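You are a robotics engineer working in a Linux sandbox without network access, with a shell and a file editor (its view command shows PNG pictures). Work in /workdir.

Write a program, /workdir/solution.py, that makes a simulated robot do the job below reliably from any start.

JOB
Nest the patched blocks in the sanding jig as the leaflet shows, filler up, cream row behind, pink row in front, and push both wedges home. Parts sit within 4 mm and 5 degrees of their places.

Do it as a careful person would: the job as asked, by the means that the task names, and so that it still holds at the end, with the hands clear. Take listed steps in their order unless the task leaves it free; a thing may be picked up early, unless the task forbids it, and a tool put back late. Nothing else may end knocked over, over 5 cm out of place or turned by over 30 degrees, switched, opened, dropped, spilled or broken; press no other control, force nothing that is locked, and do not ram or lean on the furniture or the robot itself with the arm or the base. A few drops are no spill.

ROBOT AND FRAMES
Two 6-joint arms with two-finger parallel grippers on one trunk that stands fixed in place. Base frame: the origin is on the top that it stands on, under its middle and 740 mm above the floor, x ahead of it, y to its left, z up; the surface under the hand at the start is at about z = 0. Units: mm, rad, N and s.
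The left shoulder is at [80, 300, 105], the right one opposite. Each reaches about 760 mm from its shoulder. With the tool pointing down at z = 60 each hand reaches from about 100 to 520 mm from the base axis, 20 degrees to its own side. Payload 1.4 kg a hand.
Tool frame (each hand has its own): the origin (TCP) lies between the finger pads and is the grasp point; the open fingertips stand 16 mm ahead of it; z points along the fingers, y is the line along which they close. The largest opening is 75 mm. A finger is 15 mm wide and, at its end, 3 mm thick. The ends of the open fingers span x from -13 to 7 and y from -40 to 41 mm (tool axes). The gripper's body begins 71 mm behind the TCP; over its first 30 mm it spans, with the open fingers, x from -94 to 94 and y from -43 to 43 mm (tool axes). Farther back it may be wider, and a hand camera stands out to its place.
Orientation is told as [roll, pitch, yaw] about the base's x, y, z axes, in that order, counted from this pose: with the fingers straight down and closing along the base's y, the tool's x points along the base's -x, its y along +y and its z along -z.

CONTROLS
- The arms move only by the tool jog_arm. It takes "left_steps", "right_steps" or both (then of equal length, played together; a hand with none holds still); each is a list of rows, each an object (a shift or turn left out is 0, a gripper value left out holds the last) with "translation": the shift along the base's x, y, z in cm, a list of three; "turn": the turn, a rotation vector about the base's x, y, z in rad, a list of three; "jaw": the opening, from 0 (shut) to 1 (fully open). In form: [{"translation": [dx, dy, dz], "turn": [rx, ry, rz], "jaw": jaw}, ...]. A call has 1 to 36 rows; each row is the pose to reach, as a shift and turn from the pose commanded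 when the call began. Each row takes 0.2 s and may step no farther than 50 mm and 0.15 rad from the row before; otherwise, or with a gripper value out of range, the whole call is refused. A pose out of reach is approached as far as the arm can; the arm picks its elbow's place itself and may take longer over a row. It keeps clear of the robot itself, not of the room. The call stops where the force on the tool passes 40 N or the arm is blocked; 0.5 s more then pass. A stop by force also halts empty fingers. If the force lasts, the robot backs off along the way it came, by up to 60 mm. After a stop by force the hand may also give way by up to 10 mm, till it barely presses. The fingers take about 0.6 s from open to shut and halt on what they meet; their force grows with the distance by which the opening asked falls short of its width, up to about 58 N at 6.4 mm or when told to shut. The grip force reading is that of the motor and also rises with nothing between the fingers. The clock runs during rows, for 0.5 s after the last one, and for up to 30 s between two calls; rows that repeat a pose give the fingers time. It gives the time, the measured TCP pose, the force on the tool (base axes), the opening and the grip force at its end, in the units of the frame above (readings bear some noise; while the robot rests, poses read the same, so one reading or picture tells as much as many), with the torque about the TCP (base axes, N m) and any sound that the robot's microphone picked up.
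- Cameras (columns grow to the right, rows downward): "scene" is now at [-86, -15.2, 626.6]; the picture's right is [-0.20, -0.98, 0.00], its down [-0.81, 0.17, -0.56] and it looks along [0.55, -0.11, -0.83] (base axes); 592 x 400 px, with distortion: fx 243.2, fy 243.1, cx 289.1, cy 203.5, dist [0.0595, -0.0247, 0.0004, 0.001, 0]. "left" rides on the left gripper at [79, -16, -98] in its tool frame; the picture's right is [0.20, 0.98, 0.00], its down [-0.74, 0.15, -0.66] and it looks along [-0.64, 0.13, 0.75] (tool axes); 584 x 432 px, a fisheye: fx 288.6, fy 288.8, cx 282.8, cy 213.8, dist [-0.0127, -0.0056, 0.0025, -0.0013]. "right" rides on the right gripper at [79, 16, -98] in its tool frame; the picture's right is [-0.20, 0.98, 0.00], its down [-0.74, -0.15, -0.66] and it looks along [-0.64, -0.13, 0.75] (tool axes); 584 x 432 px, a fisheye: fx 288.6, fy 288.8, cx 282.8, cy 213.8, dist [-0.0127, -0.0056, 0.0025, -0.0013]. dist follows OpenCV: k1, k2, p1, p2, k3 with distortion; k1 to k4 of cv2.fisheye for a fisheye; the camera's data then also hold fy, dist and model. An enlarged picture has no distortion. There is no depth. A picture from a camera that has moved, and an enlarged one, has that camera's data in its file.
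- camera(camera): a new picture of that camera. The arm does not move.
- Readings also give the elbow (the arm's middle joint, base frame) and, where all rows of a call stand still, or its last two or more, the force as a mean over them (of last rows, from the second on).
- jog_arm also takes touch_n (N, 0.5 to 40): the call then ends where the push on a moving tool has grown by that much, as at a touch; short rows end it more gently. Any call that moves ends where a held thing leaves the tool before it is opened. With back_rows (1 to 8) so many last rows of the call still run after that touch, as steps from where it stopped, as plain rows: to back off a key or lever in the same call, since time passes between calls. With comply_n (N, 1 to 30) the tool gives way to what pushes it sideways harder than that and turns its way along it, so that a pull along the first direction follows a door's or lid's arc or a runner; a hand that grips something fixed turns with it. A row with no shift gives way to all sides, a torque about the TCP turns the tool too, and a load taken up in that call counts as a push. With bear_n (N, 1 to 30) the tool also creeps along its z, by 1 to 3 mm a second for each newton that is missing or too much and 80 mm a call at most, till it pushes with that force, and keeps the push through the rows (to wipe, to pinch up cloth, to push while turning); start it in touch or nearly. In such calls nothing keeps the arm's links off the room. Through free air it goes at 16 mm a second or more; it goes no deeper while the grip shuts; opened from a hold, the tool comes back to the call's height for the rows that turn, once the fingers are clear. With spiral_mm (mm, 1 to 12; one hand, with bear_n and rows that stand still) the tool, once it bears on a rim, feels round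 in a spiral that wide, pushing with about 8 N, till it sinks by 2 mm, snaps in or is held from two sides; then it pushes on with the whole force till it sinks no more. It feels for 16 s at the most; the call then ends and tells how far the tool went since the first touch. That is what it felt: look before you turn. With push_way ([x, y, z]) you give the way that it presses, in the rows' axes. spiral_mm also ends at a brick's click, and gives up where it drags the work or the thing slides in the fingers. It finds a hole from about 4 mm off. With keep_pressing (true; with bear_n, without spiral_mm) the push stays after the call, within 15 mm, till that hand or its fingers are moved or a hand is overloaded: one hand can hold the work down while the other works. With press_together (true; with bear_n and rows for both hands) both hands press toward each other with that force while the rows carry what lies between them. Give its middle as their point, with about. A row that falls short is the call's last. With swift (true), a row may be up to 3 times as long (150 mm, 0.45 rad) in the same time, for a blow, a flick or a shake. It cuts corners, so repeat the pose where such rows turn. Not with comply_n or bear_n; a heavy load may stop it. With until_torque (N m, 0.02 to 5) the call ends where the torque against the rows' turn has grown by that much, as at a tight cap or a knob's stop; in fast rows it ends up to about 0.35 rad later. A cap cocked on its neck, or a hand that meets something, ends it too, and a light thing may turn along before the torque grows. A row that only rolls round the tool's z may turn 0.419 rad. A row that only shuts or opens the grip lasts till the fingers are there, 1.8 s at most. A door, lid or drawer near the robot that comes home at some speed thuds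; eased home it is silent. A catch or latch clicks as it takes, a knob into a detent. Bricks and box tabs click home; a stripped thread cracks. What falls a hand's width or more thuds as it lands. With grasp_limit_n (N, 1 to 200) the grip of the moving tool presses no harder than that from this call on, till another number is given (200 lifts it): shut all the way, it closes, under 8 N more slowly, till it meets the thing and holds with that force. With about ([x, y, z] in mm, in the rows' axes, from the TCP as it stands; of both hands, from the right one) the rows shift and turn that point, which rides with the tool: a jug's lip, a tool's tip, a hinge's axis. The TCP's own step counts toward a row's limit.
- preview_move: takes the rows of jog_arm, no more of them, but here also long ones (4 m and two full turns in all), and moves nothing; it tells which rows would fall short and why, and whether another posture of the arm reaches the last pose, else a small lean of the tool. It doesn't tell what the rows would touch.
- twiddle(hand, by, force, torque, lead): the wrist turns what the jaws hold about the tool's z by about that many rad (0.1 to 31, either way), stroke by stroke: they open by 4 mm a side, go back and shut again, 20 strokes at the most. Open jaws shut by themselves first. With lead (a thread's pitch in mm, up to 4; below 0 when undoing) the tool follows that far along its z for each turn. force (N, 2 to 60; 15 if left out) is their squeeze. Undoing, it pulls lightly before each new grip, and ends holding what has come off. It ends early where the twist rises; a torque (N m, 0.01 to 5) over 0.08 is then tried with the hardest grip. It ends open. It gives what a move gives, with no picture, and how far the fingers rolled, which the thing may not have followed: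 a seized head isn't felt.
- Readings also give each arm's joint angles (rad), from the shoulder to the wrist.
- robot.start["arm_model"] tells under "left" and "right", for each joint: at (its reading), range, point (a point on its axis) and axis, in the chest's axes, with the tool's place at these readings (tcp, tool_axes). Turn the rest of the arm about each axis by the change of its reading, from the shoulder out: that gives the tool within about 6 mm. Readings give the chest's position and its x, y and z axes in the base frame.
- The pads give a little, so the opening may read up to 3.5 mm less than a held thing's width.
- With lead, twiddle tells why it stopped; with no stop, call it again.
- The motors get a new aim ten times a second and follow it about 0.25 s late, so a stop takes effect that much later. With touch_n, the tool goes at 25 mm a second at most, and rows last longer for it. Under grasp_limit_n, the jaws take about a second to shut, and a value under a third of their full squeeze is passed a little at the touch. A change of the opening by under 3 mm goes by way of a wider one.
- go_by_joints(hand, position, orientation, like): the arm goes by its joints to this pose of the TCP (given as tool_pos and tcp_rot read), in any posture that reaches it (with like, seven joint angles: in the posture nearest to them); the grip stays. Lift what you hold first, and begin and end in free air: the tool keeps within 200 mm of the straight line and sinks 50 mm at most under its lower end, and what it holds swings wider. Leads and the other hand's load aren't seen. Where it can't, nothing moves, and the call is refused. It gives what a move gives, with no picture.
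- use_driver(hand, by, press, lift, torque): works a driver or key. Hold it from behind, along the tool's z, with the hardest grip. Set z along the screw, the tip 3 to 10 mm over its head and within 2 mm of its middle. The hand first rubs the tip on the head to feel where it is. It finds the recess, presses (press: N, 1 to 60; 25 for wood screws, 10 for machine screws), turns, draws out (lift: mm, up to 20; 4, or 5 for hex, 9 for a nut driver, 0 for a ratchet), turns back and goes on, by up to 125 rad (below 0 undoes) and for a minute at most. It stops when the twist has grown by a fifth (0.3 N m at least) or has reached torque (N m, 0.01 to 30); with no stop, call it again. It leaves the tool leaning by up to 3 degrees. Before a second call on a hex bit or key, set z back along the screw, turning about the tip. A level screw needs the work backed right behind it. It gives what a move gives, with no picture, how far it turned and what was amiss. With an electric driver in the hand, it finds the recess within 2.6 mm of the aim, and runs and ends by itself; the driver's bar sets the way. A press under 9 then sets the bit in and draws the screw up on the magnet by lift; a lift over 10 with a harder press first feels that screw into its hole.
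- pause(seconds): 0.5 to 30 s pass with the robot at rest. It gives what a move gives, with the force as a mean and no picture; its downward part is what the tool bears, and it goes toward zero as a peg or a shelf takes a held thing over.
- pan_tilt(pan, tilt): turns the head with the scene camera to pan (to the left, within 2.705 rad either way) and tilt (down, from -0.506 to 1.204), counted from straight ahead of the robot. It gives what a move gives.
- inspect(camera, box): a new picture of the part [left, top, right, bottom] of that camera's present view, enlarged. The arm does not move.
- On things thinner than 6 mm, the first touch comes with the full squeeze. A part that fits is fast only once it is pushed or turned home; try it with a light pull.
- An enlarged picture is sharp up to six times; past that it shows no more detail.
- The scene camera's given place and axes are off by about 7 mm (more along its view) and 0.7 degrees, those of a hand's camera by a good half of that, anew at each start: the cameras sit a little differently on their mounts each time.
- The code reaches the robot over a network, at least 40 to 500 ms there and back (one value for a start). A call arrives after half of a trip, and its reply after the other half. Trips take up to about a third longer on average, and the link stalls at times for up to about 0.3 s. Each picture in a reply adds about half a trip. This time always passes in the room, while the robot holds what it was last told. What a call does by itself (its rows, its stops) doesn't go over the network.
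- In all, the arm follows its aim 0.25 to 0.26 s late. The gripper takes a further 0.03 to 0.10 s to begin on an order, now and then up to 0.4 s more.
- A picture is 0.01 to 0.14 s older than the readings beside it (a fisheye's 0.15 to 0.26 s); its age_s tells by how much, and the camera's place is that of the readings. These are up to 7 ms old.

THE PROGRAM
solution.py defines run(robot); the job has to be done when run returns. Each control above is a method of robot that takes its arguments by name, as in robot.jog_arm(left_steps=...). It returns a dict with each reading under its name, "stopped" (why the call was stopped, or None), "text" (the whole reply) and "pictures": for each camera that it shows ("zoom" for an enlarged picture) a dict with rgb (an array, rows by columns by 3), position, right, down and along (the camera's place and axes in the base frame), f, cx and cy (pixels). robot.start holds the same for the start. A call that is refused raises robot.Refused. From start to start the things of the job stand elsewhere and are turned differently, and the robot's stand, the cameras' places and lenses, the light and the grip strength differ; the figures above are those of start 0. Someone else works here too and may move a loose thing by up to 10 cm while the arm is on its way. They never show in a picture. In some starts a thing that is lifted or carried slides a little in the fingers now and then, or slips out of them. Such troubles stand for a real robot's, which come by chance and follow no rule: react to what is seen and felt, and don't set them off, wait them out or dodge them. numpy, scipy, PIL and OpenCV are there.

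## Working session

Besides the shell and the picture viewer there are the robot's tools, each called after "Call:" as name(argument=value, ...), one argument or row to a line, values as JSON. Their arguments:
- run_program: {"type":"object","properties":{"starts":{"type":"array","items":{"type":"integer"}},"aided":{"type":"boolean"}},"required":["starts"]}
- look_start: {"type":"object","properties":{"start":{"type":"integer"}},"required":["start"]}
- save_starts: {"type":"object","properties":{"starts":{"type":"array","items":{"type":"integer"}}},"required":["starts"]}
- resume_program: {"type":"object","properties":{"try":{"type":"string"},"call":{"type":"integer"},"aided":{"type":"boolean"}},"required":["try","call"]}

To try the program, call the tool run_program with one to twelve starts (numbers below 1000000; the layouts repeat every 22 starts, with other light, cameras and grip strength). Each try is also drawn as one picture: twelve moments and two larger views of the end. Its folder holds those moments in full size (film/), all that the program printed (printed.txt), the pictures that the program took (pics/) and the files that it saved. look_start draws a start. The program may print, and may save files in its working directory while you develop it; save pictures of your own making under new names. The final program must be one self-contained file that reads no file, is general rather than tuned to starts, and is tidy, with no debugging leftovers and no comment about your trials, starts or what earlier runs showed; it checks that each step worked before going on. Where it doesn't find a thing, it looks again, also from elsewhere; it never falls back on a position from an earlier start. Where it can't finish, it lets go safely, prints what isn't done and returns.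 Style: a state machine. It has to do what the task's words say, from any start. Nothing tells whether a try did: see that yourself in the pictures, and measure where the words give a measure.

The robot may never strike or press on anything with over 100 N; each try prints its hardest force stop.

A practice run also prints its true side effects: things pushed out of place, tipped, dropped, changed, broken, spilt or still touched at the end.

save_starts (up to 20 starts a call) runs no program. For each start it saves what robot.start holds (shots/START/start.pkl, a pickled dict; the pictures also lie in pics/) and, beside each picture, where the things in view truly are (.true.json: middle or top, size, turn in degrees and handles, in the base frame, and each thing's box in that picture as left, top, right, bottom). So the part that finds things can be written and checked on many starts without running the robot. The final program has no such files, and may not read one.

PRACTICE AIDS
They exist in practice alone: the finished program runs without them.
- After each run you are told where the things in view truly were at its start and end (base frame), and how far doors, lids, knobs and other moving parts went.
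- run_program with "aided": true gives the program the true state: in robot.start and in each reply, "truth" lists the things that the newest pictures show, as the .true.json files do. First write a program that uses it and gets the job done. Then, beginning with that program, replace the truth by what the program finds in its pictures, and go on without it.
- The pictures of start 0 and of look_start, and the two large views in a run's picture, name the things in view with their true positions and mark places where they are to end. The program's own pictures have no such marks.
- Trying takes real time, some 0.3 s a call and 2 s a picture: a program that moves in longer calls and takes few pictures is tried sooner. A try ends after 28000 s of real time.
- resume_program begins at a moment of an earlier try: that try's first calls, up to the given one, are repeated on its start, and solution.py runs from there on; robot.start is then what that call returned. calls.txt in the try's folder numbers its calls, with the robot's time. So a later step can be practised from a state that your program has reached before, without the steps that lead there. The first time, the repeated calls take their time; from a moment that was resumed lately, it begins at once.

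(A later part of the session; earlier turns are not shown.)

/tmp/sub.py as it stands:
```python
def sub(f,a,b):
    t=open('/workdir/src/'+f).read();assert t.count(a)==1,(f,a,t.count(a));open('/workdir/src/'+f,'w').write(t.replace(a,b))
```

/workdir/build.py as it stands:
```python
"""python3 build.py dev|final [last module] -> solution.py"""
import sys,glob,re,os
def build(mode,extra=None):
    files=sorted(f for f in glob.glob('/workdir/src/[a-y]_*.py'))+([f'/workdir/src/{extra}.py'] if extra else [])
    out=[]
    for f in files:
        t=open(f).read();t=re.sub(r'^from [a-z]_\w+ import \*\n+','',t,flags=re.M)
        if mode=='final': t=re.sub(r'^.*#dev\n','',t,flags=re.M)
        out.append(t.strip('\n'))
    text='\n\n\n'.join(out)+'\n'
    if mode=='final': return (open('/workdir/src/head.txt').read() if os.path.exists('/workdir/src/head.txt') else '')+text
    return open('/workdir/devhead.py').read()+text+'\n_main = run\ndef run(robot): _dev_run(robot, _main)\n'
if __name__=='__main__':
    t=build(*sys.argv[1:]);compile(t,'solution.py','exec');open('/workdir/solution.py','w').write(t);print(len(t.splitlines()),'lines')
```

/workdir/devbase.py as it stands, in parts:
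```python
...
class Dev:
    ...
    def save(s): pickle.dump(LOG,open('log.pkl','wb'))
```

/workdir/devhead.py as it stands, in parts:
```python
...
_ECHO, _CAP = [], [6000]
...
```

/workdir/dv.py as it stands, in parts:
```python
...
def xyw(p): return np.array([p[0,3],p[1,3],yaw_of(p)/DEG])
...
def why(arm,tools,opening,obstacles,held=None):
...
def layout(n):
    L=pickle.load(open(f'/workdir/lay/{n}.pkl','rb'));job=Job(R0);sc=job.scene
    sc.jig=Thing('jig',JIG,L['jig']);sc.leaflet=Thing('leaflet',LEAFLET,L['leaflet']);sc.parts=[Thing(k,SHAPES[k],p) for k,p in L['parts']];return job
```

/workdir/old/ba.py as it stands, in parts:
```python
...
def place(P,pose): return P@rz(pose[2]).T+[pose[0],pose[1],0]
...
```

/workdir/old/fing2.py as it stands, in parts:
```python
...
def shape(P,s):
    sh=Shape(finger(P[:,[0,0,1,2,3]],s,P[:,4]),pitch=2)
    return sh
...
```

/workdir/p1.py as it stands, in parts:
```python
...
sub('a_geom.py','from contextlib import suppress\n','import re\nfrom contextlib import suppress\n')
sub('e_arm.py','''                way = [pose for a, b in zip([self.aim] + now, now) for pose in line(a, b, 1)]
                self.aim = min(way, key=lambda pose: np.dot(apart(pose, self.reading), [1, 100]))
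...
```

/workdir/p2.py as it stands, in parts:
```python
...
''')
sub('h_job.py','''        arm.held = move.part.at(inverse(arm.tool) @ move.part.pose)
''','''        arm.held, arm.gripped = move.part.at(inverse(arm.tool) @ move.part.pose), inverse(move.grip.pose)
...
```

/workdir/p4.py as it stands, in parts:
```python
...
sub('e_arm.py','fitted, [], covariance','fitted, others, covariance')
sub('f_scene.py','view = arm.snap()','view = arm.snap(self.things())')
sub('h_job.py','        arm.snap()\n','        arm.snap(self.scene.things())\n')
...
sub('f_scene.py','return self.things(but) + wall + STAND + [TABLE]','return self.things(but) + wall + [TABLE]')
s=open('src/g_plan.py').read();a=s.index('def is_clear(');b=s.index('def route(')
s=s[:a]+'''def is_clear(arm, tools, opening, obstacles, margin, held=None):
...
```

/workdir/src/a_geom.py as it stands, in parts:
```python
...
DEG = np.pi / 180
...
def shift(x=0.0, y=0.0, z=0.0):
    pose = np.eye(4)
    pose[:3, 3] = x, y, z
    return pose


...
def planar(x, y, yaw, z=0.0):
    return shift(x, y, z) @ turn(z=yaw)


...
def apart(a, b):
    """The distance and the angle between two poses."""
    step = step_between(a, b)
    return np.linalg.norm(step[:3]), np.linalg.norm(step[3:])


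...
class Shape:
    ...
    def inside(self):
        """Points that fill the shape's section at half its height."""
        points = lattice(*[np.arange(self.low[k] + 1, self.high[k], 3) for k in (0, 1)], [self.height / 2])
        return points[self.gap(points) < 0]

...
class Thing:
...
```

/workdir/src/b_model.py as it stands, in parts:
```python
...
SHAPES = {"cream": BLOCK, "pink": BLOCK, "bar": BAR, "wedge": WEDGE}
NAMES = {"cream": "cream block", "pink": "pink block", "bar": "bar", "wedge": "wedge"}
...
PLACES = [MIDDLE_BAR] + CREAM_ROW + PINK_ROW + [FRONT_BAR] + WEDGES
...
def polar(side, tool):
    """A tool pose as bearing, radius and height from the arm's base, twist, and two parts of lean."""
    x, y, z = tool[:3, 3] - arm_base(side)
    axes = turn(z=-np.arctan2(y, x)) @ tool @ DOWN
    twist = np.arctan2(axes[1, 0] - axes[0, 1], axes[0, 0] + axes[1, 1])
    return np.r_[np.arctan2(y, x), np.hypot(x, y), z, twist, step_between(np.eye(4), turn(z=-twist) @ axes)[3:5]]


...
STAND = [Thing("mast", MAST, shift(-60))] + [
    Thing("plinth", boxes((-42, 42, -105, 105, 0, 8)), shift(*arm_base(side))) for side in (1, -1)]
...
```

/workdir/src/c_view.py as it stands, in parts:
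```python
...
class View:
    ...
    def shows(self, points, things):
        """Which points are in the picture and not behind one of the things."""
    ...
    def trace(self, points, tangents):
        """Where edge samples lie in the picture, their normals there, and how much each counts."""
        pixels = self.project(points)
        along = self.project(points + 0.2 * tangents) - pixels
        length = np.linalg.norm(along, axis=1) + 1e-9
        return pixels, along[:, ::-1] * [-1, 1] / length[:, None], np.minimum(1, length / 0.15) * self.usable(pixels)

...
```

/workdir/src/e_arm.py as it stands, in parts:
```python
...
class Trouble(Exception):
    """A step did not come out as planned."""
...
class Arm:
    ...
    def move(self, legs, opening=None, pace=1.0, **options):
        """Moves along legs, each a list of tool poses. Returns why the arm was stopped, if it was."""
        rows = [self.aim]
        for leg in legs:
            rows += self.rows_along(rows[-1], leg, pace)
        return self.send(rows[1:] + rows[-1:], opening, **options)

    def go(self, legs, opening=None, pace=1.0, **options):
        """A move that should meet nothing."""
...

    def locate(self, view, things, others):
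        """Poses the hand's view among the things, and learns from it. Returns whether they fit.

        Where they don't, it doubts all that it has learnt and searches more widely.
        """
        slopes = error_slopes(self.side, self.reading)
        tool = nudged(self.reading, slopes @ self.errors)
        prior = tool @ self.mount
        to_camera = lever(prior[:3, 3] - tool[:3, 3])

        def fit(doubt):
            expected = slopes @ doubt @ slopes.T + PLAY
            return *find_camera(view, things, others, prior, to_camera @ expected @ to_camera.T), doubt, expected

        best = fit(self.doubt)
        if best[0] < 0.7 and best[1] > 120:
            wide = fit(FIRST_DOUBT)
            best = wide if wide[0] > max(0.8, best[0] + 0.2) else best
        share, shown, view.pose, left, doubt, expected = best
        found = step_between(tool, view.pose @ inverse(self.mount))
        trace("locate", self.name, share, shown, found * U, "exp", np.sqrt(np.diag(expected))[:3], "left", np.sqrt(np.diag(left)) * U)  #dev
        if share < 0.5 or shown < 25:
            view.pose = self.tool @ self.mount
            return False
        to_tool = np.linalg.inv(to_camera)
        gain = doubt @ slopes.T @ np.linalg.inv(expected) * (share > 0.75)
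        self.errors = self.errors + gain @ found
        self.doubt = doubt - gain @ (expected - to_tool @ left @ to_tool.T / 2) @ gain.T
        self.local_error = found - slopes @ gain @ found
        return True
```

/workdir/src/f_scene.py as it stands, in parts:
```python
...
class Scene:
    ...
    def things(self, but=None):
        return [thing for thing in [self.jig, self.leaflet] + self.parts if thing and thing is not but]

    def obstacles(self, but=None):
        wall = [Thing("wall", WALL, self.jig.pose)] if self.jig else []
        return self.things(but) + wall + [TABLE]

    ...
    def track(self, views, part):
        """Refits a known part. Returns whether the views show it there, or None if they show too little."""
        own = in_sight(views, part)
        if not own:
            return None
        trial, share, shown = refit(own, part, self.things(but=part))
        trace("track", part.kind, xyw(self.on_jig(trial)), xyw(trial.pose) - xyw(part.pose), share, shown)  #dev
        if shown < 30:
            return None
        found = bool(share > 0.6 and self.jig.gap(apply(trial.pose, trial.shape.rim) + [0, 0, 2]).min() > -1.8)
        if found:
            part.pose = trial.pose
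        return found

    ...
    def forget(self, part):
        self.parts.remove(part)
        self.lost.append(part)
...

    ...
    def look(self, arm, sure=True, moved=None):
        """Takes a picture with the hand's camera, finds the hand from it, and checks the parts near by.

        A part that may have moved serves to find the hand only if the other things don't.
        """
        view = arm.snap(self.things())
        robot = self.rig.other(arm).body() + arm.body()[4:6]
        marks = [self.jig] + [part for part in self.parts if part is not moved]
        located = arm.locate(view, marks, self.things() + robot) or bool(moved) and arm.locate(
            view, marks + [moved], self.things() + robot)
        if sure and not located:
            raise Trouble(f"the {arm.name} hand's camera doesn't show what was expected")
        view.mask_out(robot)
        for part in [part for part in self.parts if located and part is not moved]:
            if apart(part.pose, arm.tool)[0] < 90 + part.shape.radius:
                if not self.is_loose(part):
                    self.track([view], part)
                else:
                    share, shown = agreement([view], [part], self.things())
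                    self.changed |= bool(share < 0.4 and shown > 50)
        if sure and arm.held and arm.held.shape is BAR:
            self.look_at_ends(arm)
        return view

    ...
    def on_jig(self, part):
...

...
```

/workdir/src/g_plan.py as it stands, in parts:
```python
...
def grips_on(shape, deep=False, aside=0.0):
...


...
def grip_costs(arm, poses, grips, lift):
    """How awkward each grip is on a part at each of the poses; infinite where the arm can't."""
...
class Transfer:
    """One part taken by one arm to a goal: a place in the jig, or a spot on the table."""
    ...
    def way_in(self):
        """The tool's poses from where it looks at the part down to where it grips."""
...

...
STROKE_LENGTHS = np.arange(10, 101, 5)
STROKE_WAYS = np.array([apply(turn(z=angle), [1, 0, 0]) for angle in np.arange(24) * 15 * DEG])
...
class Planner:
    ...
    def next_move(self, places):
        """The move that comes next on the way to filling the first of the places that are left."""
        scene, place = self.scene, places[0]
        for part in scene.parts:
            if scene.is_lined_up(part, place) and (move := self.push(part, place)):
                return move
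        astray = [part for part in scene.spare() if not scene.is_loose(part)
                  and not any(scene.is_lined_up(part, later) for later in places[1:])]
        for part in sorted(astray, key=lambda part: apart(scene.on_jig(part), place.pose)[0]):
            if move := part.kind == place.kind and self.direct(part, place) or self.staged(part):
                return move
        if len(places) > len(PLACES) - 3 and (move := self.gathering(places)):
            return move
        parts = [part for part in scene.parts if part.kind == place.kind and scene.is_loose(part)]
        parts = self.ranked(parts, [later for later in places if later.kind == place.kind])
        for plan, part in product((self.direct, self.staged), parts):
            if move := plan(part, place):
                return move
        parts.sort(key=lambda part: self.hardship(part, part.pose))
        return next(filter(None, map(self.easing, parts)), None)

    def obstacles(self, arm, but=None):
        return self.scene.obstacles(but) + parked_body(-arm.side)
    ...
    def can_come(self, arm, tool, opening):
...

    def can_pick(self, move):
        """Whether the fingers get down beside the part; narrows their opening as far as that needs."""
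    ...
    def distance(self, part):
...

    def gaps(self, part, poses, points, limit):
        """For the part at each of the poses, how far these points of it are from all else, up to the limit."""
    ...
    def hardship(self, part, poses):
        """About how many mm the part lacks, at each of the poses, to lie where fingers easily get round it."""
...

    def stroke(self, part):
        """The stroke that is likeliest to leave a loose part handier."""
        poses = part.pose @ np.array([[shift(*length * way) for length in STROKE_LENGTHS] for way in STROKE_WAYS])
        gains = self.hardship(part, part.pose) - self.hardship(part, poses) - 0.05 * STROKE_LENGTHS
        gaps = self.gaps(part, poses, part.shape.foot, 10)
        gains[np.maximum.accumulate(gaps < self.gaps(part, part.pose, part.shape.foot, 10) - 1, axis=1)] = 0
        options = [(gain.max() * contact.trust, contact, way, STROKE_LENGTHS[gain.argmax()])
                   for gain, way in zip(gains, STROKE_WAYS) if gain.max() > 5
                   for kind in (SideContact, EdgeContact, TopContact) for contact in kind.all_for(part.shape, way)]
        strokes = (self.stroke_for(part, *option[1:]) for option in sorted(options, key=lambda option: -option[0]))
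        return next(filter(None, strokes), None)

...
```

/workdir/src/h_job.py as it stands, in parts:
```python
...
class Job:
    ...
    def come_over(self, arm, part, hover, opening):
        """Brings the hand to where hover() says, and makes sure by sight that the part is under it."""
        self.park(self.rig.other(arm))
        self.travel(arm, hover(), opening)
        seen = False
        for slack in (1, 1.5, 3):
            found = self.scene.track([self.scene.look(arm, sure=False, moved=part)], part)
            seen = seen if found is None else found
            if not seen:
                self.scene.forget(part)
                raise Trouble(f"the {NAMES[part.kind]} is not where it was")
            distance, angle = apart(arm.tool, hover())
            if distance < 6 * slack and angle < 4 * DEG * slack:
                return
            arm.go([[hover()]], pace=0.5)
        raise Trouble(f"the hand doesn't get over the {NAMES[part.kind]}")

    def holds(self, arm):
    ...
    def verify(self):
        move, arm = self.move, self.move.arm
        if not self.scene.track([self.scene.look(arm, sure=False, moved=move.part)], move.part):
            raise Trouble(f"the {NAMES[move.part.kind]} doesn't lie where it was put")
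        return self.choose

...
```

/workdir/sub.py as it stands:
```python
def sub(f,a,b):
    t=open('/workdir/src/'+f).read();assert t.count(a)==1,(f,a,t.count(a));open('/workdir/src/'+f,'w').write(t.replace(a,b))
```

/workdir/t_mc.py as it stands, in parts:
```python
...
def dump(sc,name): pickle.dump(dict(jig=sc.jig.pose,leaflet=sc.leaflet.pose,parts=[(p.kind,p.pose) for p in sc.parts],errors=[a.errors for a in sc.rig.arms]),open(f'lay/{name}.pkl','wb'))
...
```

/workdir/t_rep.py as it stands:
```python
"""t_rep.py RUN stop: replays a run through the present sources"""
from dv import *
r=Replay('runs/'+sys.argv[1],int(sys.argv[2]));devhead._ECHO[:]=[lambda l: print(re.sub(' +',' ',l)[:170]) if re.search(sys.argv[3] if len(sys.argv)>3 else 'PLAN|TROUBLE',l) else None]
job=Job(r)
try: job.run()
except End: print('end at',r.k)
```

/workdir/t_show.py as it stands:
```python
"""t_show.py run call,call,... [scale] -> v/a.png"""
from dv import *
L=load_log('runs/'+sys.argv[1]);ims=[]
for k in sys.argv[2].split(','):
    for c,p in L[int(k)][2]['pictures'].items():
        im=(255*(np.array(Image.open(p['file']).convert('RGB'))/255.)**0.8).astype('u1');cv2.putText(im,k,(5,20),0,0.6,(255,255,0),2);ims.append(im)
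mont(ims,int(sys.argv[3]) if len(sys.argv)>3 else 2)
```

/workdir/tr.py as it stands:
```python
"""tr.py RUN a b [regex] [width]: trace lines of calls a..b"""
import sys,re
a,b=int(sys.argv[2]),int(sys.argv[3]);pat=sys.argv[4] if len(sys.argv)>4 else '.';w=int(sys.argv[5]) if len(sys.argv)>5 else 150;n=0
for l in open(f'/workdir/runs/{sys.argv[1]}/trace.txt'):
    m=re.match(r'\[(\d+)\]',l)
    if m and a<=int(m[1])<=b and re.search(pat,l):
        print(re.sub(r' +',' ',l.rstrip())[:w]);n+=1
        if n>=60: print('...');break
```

```bash
cd /workdir && python3 - <<'EOF'
from sub import sub
sub('g_plan.py','''        parts.sort(key=lambda part: self.hardship(part, part.pose))
        return next(filter(None, map(self.easing, parts)), None)
''','''        parts.sort(key=lambda part: self.hardship(part, part.pose))
        moves = (plan(part) for plan, part in product((self.easing, self.dislodging), parts))
        return next(filter(None, moves), None)
''')
sub('g_plan.py','''    def stroke(self, part):
        """The stroke that is likeliest to leave a loose part handier."""
        poses = part.pose @ np.array([[shift(*length * way) for length in STROKE_LENGTHS] for way in STROKE_WAYS])
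        gains = self.hardship(part, part.pose) - self.hardship(part, poses) - 0.05 * STROKE_LENGTHS
''','''    def dislodging(self, part):
        """The last resort: a stroke that takes the part well away from its spot, even to one that looks no handier."""
        return self.stroke(part, gain_per_mm=0.3)

    def stroke(self, part, gain_per_mm=-0.05):
        """The stroke that is likeliest to leave a loose part handier."""
        poses = part.pose @ np.array([[shift(*length * way) for length in STROKE_LENGTHS] for way in STROKE_WAYS])
        gains = self.hardship(part, part.pose) - self.hardship(part, poses) + gain_per_mm * STROKE_LENGTHS
''')
EOF
cat > t_dead.py <<'EOF'
"""t_dead.py layout count: one block left anywhere round a nearly full jig"""
from dv import *
devhead._ECHO.clear()
n=sys.argv[1];rng=np.random.default_rng(int(sys.argv[3]));ok=0;t0=time.time()
while time.time()-t0<float(sys.argv[2]):
    job=layout(n);sc=job.scene;pl=job.planner
    k=rng.choice([12,15],p=[.7,.3]);place=PLACES[k]
    sc.parts=[Thing(p.kind,SHAPES[p.kind],sc.jig.pose@p.pose) for p in PLACES[:k]]
    part=Thing(place.kind,SHAPES[place.kind],None)
    while True:
        part.pose=sc.jig.pose@planar(rng.uniform(-420,90),rng.uniform(-500,500),rng.uniform(0,6.3))
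        g=pl.gaps(part,part.pose,np.vstack([part.shape.foot,part.shape.inside[::5]]),100)
        if 3<g and pl.distance(part)<600 and (g<30 or pl.hardship(part,part.pose)>30): break
    sc.parts.append(part);out=[];first=xyw(sc.on_jig(part)).round(),round(pl.distance(part)),part.pose[:2,3].round(),round(float(g))
    for it in range(7):
        m=pl.next_move(PLACES[k:])
        if not m or m.place: break
        part.pose=m.expected if isinstance(m,Stroke) else m.goal;out.append(getattr(m,'top','S'))
    if m and m.place: ok+=1
    else: print(n,part.kind,first,out,xyw(sc.on_jig(part)).round(),flush=True)
print(n,'ok',ok)
EOF
V=1 python3 t_mc.py 022_start81:1 022_start81:2; (python3 t_dead.py 15 240 0 > mc_a.txt & python3 t_dead.py 0 240 0 > mc_b.txt; wait); cat mc_a.txt mc_b.txt
```

```text
022_start81:1 ok 11 14 10 s-p(558>512) pL MOVED s-b(225>306) bL pushl wL pushl SwR wR pushl
022_start81:2 ok 11 6 2 s-p(558>512) MOVED pL SbL bL pushl wL pushl SwR wR pushl
Still running in the background as job /tmp/bash_jobs.1000/dda2ab923686 (pid 2260).
```

```bash
cd /workdir && cat mc_a.txt mc_b.txt; ps aux | grep t_dead | head; free -m
```

```text
0 ok 206
agent     2285  0.0  0.0   4320  2656 ?        S    13:38   0:00 grep t_dead
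               total        used        free      shared  buff/cache   available
Mem:            3984         407        3303          13         506        3577
Swap:              0           0           0
```

```bash
cd /workdir && kill -INT 2266; sleep 2; cat /tmp/bash_jobs.1000/dda2ab923686/stderr | tail -40; ps aux | grep t_dead | head -3
```

```text
agent     2309  0.0  0.0   4320  2652 ?        S    13:38   0:00 grep t_dead
```

```bash
cd /workdir && kill 2266; sed -i 's/^devhead._ECHO.clear()$/devhead._ECHO.clear();import faulthandler/; s/^    job=layout(n);sc=job.scene;pl=job.planner$/    faulthandler.dump_traceback_later(60,exit=True);job=layout(n);sc=job.scene;pl=job.planner/' t_dead.py; (timeout 330 python3 t_dead.py 15 240 0 > mc_a.txt 2>&1 & timeout 330 python3 t_dead.py 19 240 0 > mc_b.txt 2>&1; wait); cat mc_a.txt mc_b.txt | cut -c1-170
```

```text
Timeout (0:01:00)!
Thread 0x00007effc7ade780 (most recent call first):
  File "/workdir/src/a_geom.py", line 246 in clearance
  File "/workdir/src/g_plan.py", line 100 in is_clear
  File "/workdir/src/g_plan.py", line 119 in is_free
  File "/workdir/src/g_plan.py", line 131 in <genexpr>
  File "/workdir/src/g_plan.py", line 130 in route
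  File "/workdir/src/g_plan.py", line 302 in can_come
  File "/workdir/src/g_plan.py", line 322 in can_carry
  File "/workdir/src/g_plan.py", line 384 in staged
  File "/workdir/src/g_plan.py", line 288 in next_move
  File "/workdir/t_dead.py", line 16 in <module>
19 ok 109
```

```bash
cd /workdir && python3 - <<'EOF'
t=open('t_dead.py').read()
t=t.replace("        m=pl.next_move(PLACES[k:])\n","        pickle.dump(dict(jig=sc.jig.pose,leaflet=sc.leaflet.pose,parts=[(p.kind,p.pose) for p in sc.parts],errors=[a.errors for a in sc.rig.arms]),open(f'lay/dead_{n}.pkl','wb'))\n        m=pl.next_move(PLACES[k:])\n").replace('later(60','later(40')
open('t_dead.py','w').write(t)
EOF
timeout 330 python3 t_dead.py 15 240 0 2>&1 | tail -1; cat > t_slow.py <<'EOF'
from dv import *
job=layout(sys.argv[1]);sc=job.scene;pl=job.planner
part=sc.parts[-1];print(part.kind,xyw(part.pose),pl.distance(part))
grips=grips_on(part.shape,True)
for arm in pl.arms:
    c=grip_costs(arm,part.pose,grips,22)
    for k in np.argsort(c)[:6]:
        if c[k]<9:
            m=Transfer(arm,part,grips[k],None);t=time.time();ok=pl.can_pick(m)
            print(arm.name,k,round(c[k],1),ok,ok and bool(pl.can_come(arm,m.way_in()[0],m.opening)),round(time.time()-t,1),polar(arm.side,m.way_in()[0]),why(arm,[m.way_in()[0]],m.opening,pl.obstacles(arm)+STAND))
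EOF
python3 t_slow.py dead_15
```

```text
  File "/workdir/t_dead.py", line 17 in <module>
pink [-154.12  175.33   60.98] 247.77616033590127
left 31 0.1 True False 5.0 [ -2.62 246.49  75.     0.54  -0.    -0.  ] ['room 0.42', 'self 20.0']
left 30 0.2 True False 5.3 [ -2.62 245.6   75.45   0.54  -0.    -0.09] ['room 0.46', 'self 20.0']
left 32 0.2 True False 4.1 [ -2.62 247.39  75.38   0.54  -0.     0.09] ['room 0.35', 'self 20.0']
left 29 0.2 True False 6.0 [ -2.62 244.72  75.78   0.54  -0.    -0.17] ['room 0.43', 'self 20.0']
left 33 0.2 True False 3.8 [ -2.61 248.3   75.63   0.54  -0.     0.17] ['room 0.28', 'self 20.0']
left 28 0.3 True False 5.9 [ -2.62 243.87  75.98   0.55  -0.    -0.26] ['room 0.39', 'self 20.0']
right 5 0.9 False False 0.0 [  2.   517.51  75.99  -0.94   0.    -0.44] ['room 0.08', 'link1-mast -35.5', 'link2-mast -50.9', 'self 20.0']
right 4 1.0 False False 0.0 [  2.01 517.    75.81  -0.94   0.    -0.52] ['room 0.18', 'link1-mast -23.8', 'link2-mast -57.6', 'self 20.0']
right 3 1.2 False False 0.0 [  2.01 516.52  75.49  -0.94   0.    -0.61] ['room 0.26', 'link1-mast -10.3', 'link2-mast -51.6', 'link3-mast 12.7', 'self 20.0']
right 2 1.4 False False 0.0 [  2.01 516.08  75.05  -0.94   0.    -0.7 ] ['room 0.32', 'link1-mast 1.3', 'link2-mast -45.8', 'link3-mast 2.6', 'self 20.0']
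right 1 1.8 False False 0.0 [  2.01 515.68  74.49  -0.94   0.    -0.79] ['room 0.38', 'link1-mast 11.4', 'link2-mast -38.5', 'link3-mast 5.8', 'self 20.0']
right 0 2.1 False False 0.0 [  2.01 515.32  73.8   -0.95   0.    -0.87] ['room 0.43', 'link2-mast -33.6', 'link3-mast 9.0', 'self 20.0']
```

```bash
cd /workdir && sed -i 's/if 3<g and pl.distance/if part.pose[0,3]>-30 and 3<g and pl.distance/; s/later(40/later(120/' t_dead.py; (timeout 500 python3 t_dead.py 15 420 1 > mc_a.txt 2>&1 &) ; for r in 82 126 52 57 85 47; do echo == $r; grep -n TROUBLE runs/022_start$r/trace.txt | cut -c1-100; done; n=$(grep TROUBLE runs/022_start52/trace.txt | head -1 | sed 's/\[\([0-9]*\)\].*/\1/'); python3 tr.py 022_start52 $((n-9)) $n . 210
```

```text
== 82
272:[144] TROUBLE the wedge is not where it was
304:[159] TROUBLE the wedge is not where it was
564:[295] TROUBLE the pink block didn't follow the fingers
== 126
1455:[636] TROUBLE the wedge is not where it was
1497:[652] TROUBLE the wedge is not where it was
== 52
178:[93] TROUBLE the hand doesn't get over the cream block
== 57
296:[147] TROUBLE the left arm doesn't reach
== 85
1025:[476] TROUBLE the right arm doesn't reach
== 47
1089:[391] TROUBLE the bar is not where it was
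[84] send left 36 49.00 {} None [-0.28 2.67 0.3 0.38 -0.04 -0.56] [-0.2, 1.1, 0.2] 49.00
[85] send left 1 49.00 {} None [-0.28 2.57 0.3 0.38 -0.04 -0.56] [-0.8, 0.7, -0.1] 49.00
[86] send right 36 51.80 {} None [ 1.12 0.22 1.07 -0.09 -0.54 -0.15] [0.3, -0.4, 1.0] 51.70
[87] send right 4 51.80 {} None [ 0.17 1.67 0.14 0.27 -0.08 -0.01] [-4.5, 0.1, -1.4] 51.70
[88] locate right 0.91 788.60 [ 1.1 -2.33 5.18 1.56 -1.24 -0.47] exp [4.02 3.98 3.69] left [0.47 0.27 0.29 0.04 0.06 0.06]
[88] track cream [ 15.42 -412.55 -77.54] [0.07 0.03 0.02] 0.95 123.70
[89] send right 3 None {} None [-0.11 0.45 0.82 0.4 -0.11 0.18] [-4.5, -0.3, -1.3] 51.70
[90] locate right 0.91 751.63 [-0.47 0.16 0.41 0.06 0.12 0.07] exp [1.26 1.26 0.86] left [0.37 0.32 0.29 0.04 0.06 0.06]
[90] track cream [ 15.43 -412.58 -77.66] [ 0.01 -0.03 -0.12] 0.91 79.30
[91] send right 5 None {} None [ 0.62 1.03 -1.32 0.2 -0.05 -0.04] [3.0, 0.5, 0.3] 51.70
[92] locate right 0.92 757.82 [-0.06 0.52 -0.58 0.08 0.03 0.07] exp [1.11 1.1 0.74] left [0.44 0.27 0.28 0.04 0.06 0.06]
[92] track cream [ 15.48 -412.57 -77.52] [0.05 0.01 0.14] 0.94 121.90
[93] send right 5 None {} None [-0.72 -0.24 1.59 -0.25 0.03 0.14] [-3.7, 0.6, -0.6] 51.70
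[93] TROUBLE the hand doesn't get over the cream block
[93] STATE recover
```

```bash
cd /workdir && python3 tr.py 022_start82 140 160 'PLAN|TROUB|locate|wedge' 170; python3 tr.py 022_start126 630 668 'PLAN|TROUB|locate|wedge' 170; python3 tr.py 022_start57 141 147 'PLAN|TROUB|locate|send' 220; python3 tr.py 022_start85 470 476 'PLAN|TROUB|locate|send' 220; python3 t_show.py 022_start82 144,159 2; cp v/a.png v/b.png; python3 t_show.py 022_start126 636,652 2; python3 -c "
from PIL import Image;import numpy as np
Image.fromarray(np.vstack([np.array(Image.open('v/b.png')),np.array(Image.open('v/a.png'))])).save('v/a.png')"
```

```text
[141] track wedge [ 80.49 -252.87 -92.21] [-0.01 -0.02 0. ] 0.98 267.60
[141] part wedge [102.94 -19.18 -62.01] 0.00 1.00 132.57
[141] PLAN None Side right wedge [102.94 -19.18 -62.01] [ 0.44 624.49 26.1 1.17 -0.7 -0. ] [ 0.48 522.07 26.1 1.13 -0.7 -0. ] [ 49.93 -103.98 -62.01]
[144] locate right 1.00 69.57 [ 1.52 2.41 -0.44 0.7 0.07 0.45] exp [2.53 4.03 2.42] left [2.55 2.29 1.64 0.28 0.41 0.47]
[144] track wedge [102.71 -18.79 -62.25] [ 0.11 0.44 -0.24] 0.57 119.10
[144] TROUBLE the wedge is not where it was
[156] track wedge [ 80.49 -252.85 -92.21] [ 0.01 0.01 -0. ] 0.98 267.60
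[156] part wedge [102.91 -19.18 -61.99] 0.00 1.00 132.57
[156] PLAN None Side right wedge [102.91 -19.18 -61.99] [ 0.44 624.5 26.1 1.17 -0.7 -0. ] [ 0.48 522.07 26.1 1.13 -0.7 0. ] [ 49.94 -104. -61.99]
[159] locate right 1.00 61.78 [ 0.52 -0.32 -0.2 0.08 0.04 0.08] exp [1.85 1.89 1.4 ] left [2.38 2.17 1.4 0.27 0.38 0.47]
[159] track wedge [102.76 -18.57 -62.21] [ 0.32 0.54 -0.23] 0.55 119.10
[159] TROUBLE the wedge is not where it was
[630] locate left 0.95 1307.15 [ 0.29 0.18 -0.23 0.03 -0.01 -0.12] exp [0.91 0.91 0.61] left [0.2 0.23 0.29 0.06 0.07 0.04]
[630] track wedge [-141.21 22.27 -89.52] [ 0.54 0.08 -0.15] 0.99 129.20
[634] locate left 0.97 1445.28 [ 0.52 0.67 -0.26 -0.04 0.11 0.01] exp [0.91 0.91 0.61] left [0.26 0.21 0.25 0.05 0.07 0.05]
[634] track wedge [-130.87 97.39 -90.13] [ 1.78 1.6 -0.13] 0.99 124.78
[634] PLAN None Side left wedge [ 49.5 -5.2 -62.13] [ -0.4 565.71 28.02 -1.69 0.35 -0. ] [ -0.58 558.48 28.02 -1.51 0.35 -0. ] [ 71.77 -102.69 -62.13]
[636] locate left 0.94 1133.24 [ 0.95 2.57 0.39 -0.06 -0.16 0.27] exp [0.92 0.92 0.61] left [0.16 0.21 0.17 0.09 0.06 0.03]
[636] track wedge [ 50.12 -5.1 -62.13] [ 0.52 -0.37 0. ] 0.93 25.30
[636] TROUBLE the wedge is not where it was
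[649] track wedge [-130.75 97.37 -89.94] [ 0.08 -0.09 0.19] 0.99 273.79
[649] part wedge [ 49.51 -5.17 -62.16] 0.00 0.98 134.71
[649] PLAN None Side left wedge [ 49.51 -5.17 -62.16] [ -0.4 565.77 28.02 -1.69 0.35 -0. ] [ -0.58 558.48 28.02 -1.51 0.35 -0. ] [ 71.73 -102.67 -62.16]
[652] locate left 0.92 1164.86 [-0.03 0.13 0.13 -0.04 -0. -0.03] exp [0.92 0.92 0.61] left [0.14 0.21 0.16 0.09 0.06 0.03]
[652] track wedge [ 50.03 -4.7 -62.14] [ 0.7 -0.04 0.02] 0.97 27.30
[652] TROUBLE the wedge is not where it was
[665] track wedge [-130.78 97.38 -89.89] [-0.02 0.03 0.05] 0.99 273.80
[665] part wedge [ 49.53 -5.19 -62.18] 0.00 0.98 134.71
[665] PLAN None Edge left wedge [ 49.53 -5.19 -62.18] [ -0.48 571.93 29.99 1.53 -0.52 -0. ] [ -0.53 563.37 29.99 1.58 -0.52 -0. ] [ 48.58 -30.17 -62.18]
[668] locate left 0.94 834.52 [ 0.5 -0.43 0.11 -0.07 0.07 0.08] exp [0.92 0.92 0.62] left [0.37 0.21 0.27 0.09 0.13 0.07]
[668] track wedge [ 50.03 -5.05 -62.26] [ 0.46 -0.26 -0.08] 0.92 103.51
[141] send left 3 0 {'grasp_limit_n': 40.0} None [-0.98 0.49 1.19 -0.03 0.1 -0.01] [1.8, -0.8, 3.3] 35.40
[142] send left 9 None {} None [-0.24 0.28 -1.69 -0.02 0.16 -0.07] [1.0, -0.6, -1.6] 35.40
[144] send left 21 None {} None [-1.4 0.89 -1.06 0.13 0.35 0.32] [-0.4, -3.6, -0.3] 35.40
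[145] locate left 0.98 117.90 [ 1.37 -0.37 0.19 0.04 -0.18 -0.02] exp [1.35 1.6 1.54] left [1.15 2.18 1.07 0.32 0.4 0.11]
[146] send left 6 None {} None [-0.58 0.81 1.84 -0.18 -0.26 0.07] [-0.2, -0.2, -0.1] 35.40
[147] send left 3 None {'touch_n': 12.0} None [-0.05 0.77 7.75 -0.18 -0.26 0.18] [-0.7, -0.6, 1.3] 35.40
[147] TROUBLE the left arm doesn't reach
[470] send right 3 48.80 {} None [-1.53 0.02 -1.27 -0.07 0.18 0.16] [2.8, 2.2, 0.9] 49.30
[471] send right 5 None {} None [ 0.41 -1.59 -1.1 0.12 -0.04 -0.11] [-1.5, -1.1, -0.9] 49.30
[472] locate right 0.96 886.85 [ 0.2 0.17 -0.27 0.03 -0.13 -0.09] exp [0.92 0.92 0.61] left [0.26 0.28 0.2 0.09 0.07 0.04]
[472] PLAN None approach right pink [-244.07 416.2 94.74] [-175. 280. -60.] 51.80 [ 1.6 365.42 30.49 0.84 0. -0.79] [ 1.23 347.13 30.49 -1.49 0. -0.79]
[473] send right 32 51.80 {} None [-0.43 -0.19 0.76 0.28 0.1 0.28] [1.1, -0.4, 1.4] 51.80
[474] locate right 0.00 0.00 [-0. 0. -0. -0. -0. -0.] exp [0.99 1.01 0.71] left [1.47 1.49 1.14 0.3 0.31 0.29]
[474] locate right 1.00 118.01 [ 1.26 -0.16 0.48 0.12 0.03 -0.05] exp [0.99 1.01 0.71] left [0.58 0.66 0.66 0.24 0.25 0.22]
[475] send right 3 51.80 {} None [ 0.28 -0.87 2.39 0.34 0.19 0.2 ] [-0.3, -0.2, 1.1] 51.80
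[476] send right 6 None {'touch_n': 12.0} None [ 0.58 -1.04 24.24 0.35 0.2 0.2 ] [-0.7, -0.6, 0.5] 51.80
[476] TROUBLE the right arm doesn't reach
```

View /workdir/v/a.png

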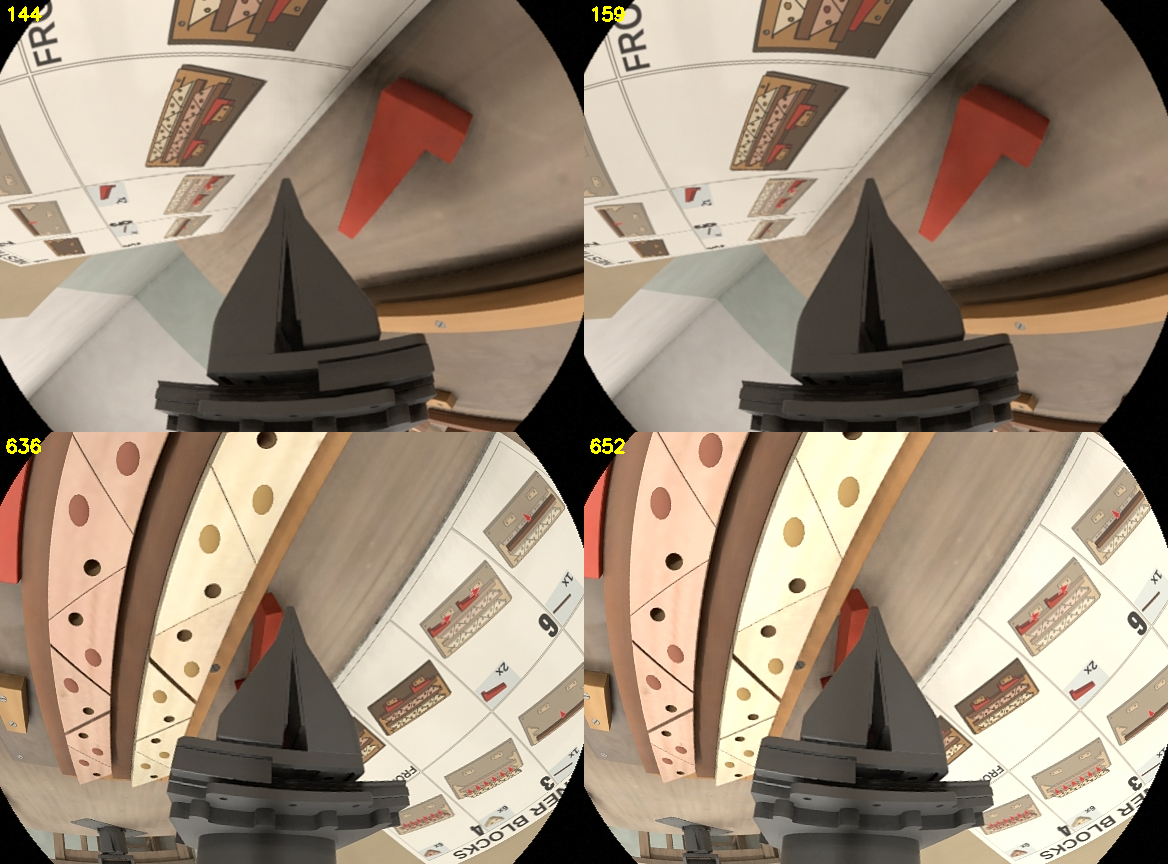

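```bash
cd /workdir && cat mc_a.txt; python3 - <<'EOF'
import glob,re,numpy as np
W=[];B=[]
for f in sorted(glob.glob('runs/02[12]*/trace.txt')):
    L=[l for l in open(f) if 'INSPECT' in l];P=[l.split()[2] for l in open(f) if 'PUSHED' in l]
    if L:
        v=np.array(eval(L[-1].split('INSPECT')[1]))
        if len(v)==16: print(f[5:-10],v[-2:,1],'blocks',np.abs(v[1:13,1]).max(),P)
EOF
```

```text
021_start20 [2.6 2.4] blocks 2.0 ['4.16', '5.38', '5.77']
021_start21 [2.8 2.5] blocks 1.7 ['5.03', '4.27', '4.60']
021_start25 [2.3 2. ] blocks 2.4 ['4.27', '4.77', '6.29']
021_start26 [2.5 2.8] blocks 2.1 ['3.48', '5.14', '4.56']
021_start30 [3.  1.2] blocks 2.7 ['3.42', '4.62', '4.33']
021_start33 [2.9 2.2] blocks 1.6 ['2.48', '6.23', '5.69']
021_start34 [-0.2  2. ] blocks 2.5 ['3.71', '4.62', '1.81', '4.37']
021_start35 [2.5 2.8] blocks 1.4 ['3.53', '4.20', '4.23']
021_start54 [2.5 2.4] blocks 1.7 ['4.39', '5.00', '4.83']
021_start59 [2.2 2.2] blocks 1.9 ['4.77', '5.71', '5.08']
021_start63 [3.1 2.5] blocks 2.5 ['4.12', '5.23', '5.73']
022_start104 [ 1.5 -0.1] blocks 2.2 ['3.39', '4.65', '2.93']
022_start126 [2.2 1.1] blocks 2.7 ['3.51', '5.70', '4.47']
022_start24 [ 2.3 -0.2] blocks 3.1 ['3.29', '6.00', '3.93']
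022_start27 [2.5 2.6] blocks 2.3 ['4.74', '6.29', '5.22']
022_start43 [1.8 2.4] blocks 2.0 ['4.34', '3.29', '4.12']
022_start47 [ 2.1 -0.1] blocks 2.8 ['4.31', '5.20', '3.69', '3.78']
022_start52 [2.8 1.8] blocks 1.6 ['4.28', '5.35', '5.86']
022_start56 [2.8 2.4] blocks 1.9 ['4.97', '4.00', '4.14']
022_start57 [2.6 2.7] blocks 2.3 ['3.45', '4.38', '4.62']
022_start82 [2.2 2.1] blocks 1.8 ['3.46', '5.76', '4.40']
022_start85 [2.2 0. ] blocks 3.2 ['3.05', '5.33', '3.35']
```

```bash
cd /workdir && python3 - <<'EOF'
from sub import sub
sub('h_job.py','''        seen = False
        for slack in (1, 1.5, 3):
            found = self.scene.track([self.scene.look(arm, sure=False, moved=part)], part)
            seen = seen if found is None else found
            if not seen:
                self.scene.forget(part)
                raise Trouble(f"the {NAMES[part.kind]} is not where it was")
            distance, angle = apart(arm.tool, hover())
            if distance < 6 * slack and angle < 4 * DEG * slack:
                return
            arm.go([[hover()]], pace=0.5)
        raise Trouble(f"the hand doesn't get over the {NAMES[part.kind]}")
''','''        if not self.sees(arm, part):
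            self.scene.forget(part)
            raise Trouble(f"the {NAMES[part.kind]} is not where it was")
        goal = hover()
        for slack in (1, 1.5, 3):
            distance, angle = apart(arm.tool, goal)
            if distance < 6 * slack and angle < 4 * DEG * slack:
                return
            arm.go([[goal]], pace=0.5)
            if self.sees(arm, part) is False:
                break
        raise Trouble(f"the hand doesn't get over the {NAMES[part.kind]}")

    def sees(self, arm, part):
        """Whether the hand's camera shows the part about where it should lie; None if too little of it shows."""
        return self.scene.track([self.scene.look(arm, sure=False, moved=part)], part)
''')
sub('h_job.py','''        if not self.scene.track([self.scene.look(arm, sure=False, moved=move.part)], move.part):
''','''        if not self.sees(arm, move.part):
''')
sub('f_scene.py','''        if shown < 30:
            return None
''','''        if shown < (18 if share > 0.88 else 30):
            return None
''')
sub('f_scene.py','''        A part that may have moved serves to find the hand only if the other things don't.
''','''        A part that may have moved serves to find the hand only if the other things leave its place in doubt.
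''')
sub('f_scene.py','''        located = arm.locate(view, marks, self.things() + robot) or bool(moved) and arm.locate(
            view, marks + [moved], self.things() + robot)
''','''        tries = [(marks, 100), (marks + [moved], 25)] if moved else [(marks, 25)]
        located = any(arm.locate(view, things, self.things() + robot, least) for things, least in tries)
''')
sub('e_arm.py','''    def locate(self, view, things, others):
        """Poses the hand's view among the things, and learns from it. Returns whether they fit.

        Where they don't, it doubts all that it has learnt and searches more widely.
''','''    def locate(self, view, things, others, least):
        """Poses the hand's view among the things, and learns from it. Returns whether enough of them shows and fits.

        Where they don't fit, it doubts all that it has learnt and searches more widely.
''')
sub('e_arm.py','''        if share < 0.5 or shown < 25:''','''        if share < 0.5 or shown < least:''')
EOF
cat mc_a.txt; grep -hE "locate" runs/022*/trace.txt | awk '{n++; if($5<25)a++; else if($5<100){b++; print}} END{print n,a,b}' | cut -c1-170 | sed 's/  */ /g' | tail -32
```

```text
[161] locate right 0.97 87.84 [ 0.92 1.61 -0.34 0.41 -0.11 0.25] exp [2.65 4.13 2.54] left [2.22 1.93 1.91 0.29 0.36 0.4 ]
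[509] locate left 0.98 94.25 [ 0.2 1.15 -0.02 0.05 -0.01 0.14] exp [0.92 0.92 0.62] left [0.54 0.58 0.84 0.19 0.23 0.12]
[241] locate left 0.95 84.43 [-0.28 0.51 0.17 0.05 -0.08 0.02] exp [0.95 0.94 0.63] left [0.72 1.18 0.85 0.17 0.15 0.19]
[209] locate left 0.96 42.50 [ 0.36 0.44 -0.07 0.03 -0.04 -0.05] exp [1.04 1.05 0.72] left [1.34 0.95 0.95 0.29 0.24 0.25]
[211] locate left 0.96 28.10 [ 0.33 0.54 0.01 0.03 -0.03 -0.06] exp [1.04 1.03 0.72] left [1.41 0.98 0.96 0.29 0.24 0.25]
[213] locate left 0.98 44.20 [ 0.32 0.33 -0.13 0.03 -0.05 -0.03] exp [1. 1.01 0.7 ] left [1.34 0.94 0.94 0.29 0.24 0.25]
[208] locate right 0.80 83.53 [-1.43 1.19 -0.94 0.18 -0.18 -0.21] exp [1.1 1.04 0.8 ] left [0.71 0.97 1.02 0.29 0.21 0.22]
[275] locate left 0.96 85.05 [ 0.09 1.12 -0.48 0.12 0.16 0.1 ] exp [1.1 1.23 0.95] left [0.84 0.93 1.09 0.3 0.28 0.24]
[395] locate right 0.95 91.44 [-0.33 -0.28 -0.03 -0.07 0.01 -0.09] exp [0.95 0.97 0.64] left [1.26 1.33 0.98 0.16 0.23 0.17]
[348] locate right 0.98 77.40 [-1.73 -0.23 -0.29 -0.1 -0.04 0.13] exp [0.96 0.98 0.68] left [0.9 1.02 0.92 0.25 0.19 0.19]
[377] locate left 0.97 95.23 [-0.3 0.56 -0.08 -0. -0.03 0.02] exp [0.94 0.93 0.63] left [0.56 0.59 0.76 0.26 0.24 0.15]
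[301] locate right 1.00 38.86 [-0.58 0.34 0.27 0.06 0.04 0.05] exp [0.97 1. 0.67] left [1.19 1.27 0.99 0.26 0.29 0.26]
[155] locate left 0.96 92.16 [-0.52 1.72 -0.52 0.21 -0. -0.08] exp [1.08 1.3 0.9 ] left [1.03 1.68 0.97 0.25 0.39 0.14]
[331] locate right 0.94 25.85 [ 0.02 0.09 0. 0. -0.01 0.02] exp [0.95 0.97 0.65] left [1.46 1.41 1.06 0.3 0.17 0.21]
[352] locate right 1.00 69.50 [-0.75 0.44 0.15 0.01 0.03 -0.02] exp [0.97 0.95 0.66] left [0.78 0.87 0.88 0.28 0.28 0.17]
[145] locate left 0.97 59.50 [ 0.7 0.16 0.2 0.04 0.09 -0.01] exp [1.07 1.01 0.79] left [0.9 0.74 0.96 0.31 0.28 0.27]
[174] locate left 0.96 69.30 [-0.32 1.46 0.22 0.01 0.05 -0.02] exp [0.97 0.97 0.68] left [0.82 0.69 1.01 0.28 0.3 0.21]
[516] locate left 1.00 35.79 [ 0.12 -0.4 0.09 -0.03 0.02 0.03] exp [0.92 0.93 0.63] left [1.34 1.28 0.81 0.27 0.24 0.19]
[144] locate right 1.00 69.57 [ 1.52 2.41 -0.44 0.7 0.07 0.45] exp [2.53 4.03 2.42] left [2.55 2.29 1.64 0.28 0.41 0.47]
[159] locate right 1.00 61.78 [ 0.52 -0.32 -0.2 0.08 0.04 0.08] exp [1.85 1.89 1.4 ] left [2.38 2.17 1.4 0.27 0.38 0.47]
[174] locate right 0.93 81.68 [ 0.05 -1.38 0.63 0.27 -0.02 0.21] exp [2.52 2.77 1.86] left [0.93 1.19 1.78 0.48 0.46 0.11]
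[180] locate right 1.00 72.28 [ 0.16 0.27 0.15 -0.02 0.04 -0.03] exp [0.97 0.99 0.66] left [1.14 1.11 0.91 0.2 0.26 0.23]
1211 37 22
```

```bash
cd /workdir && python3 t_rep.py 022_start82 144 '^\[14[34]|TROUB' | cut -c1-200; sleep 200; cat mc_a.txt; python3 build.py dev; rm -rf old/src_023; cp -r src old/src_023
```

```text
[143] send right 16 0 {} None [-0.08 0. 2.68 -0.19 -0.34 -0.42] [0.6, 0.2, 1.0] 0.00
[144] locate right 1.00 69.57 [ 1.52 2.41 -0.44 0.7 0.07 0.45] exp [2.53 4.03 2.42] left [2.55 2.29 1.64 0.28 0.41 0.47]
[144] locate right 0.98 187.57 [ 1.04 1.17 1.9 0.21 -0.44 0.49] exp [2.53 4.03 2.42] left [0.56 0.37 0.62 0.24 0.21 0.16]
[144] track wedge [102.98 -19.19 -62.07] [ 0.03 -0.03 -0.06] 1.00 119.10
end at 144
2518 lines
```

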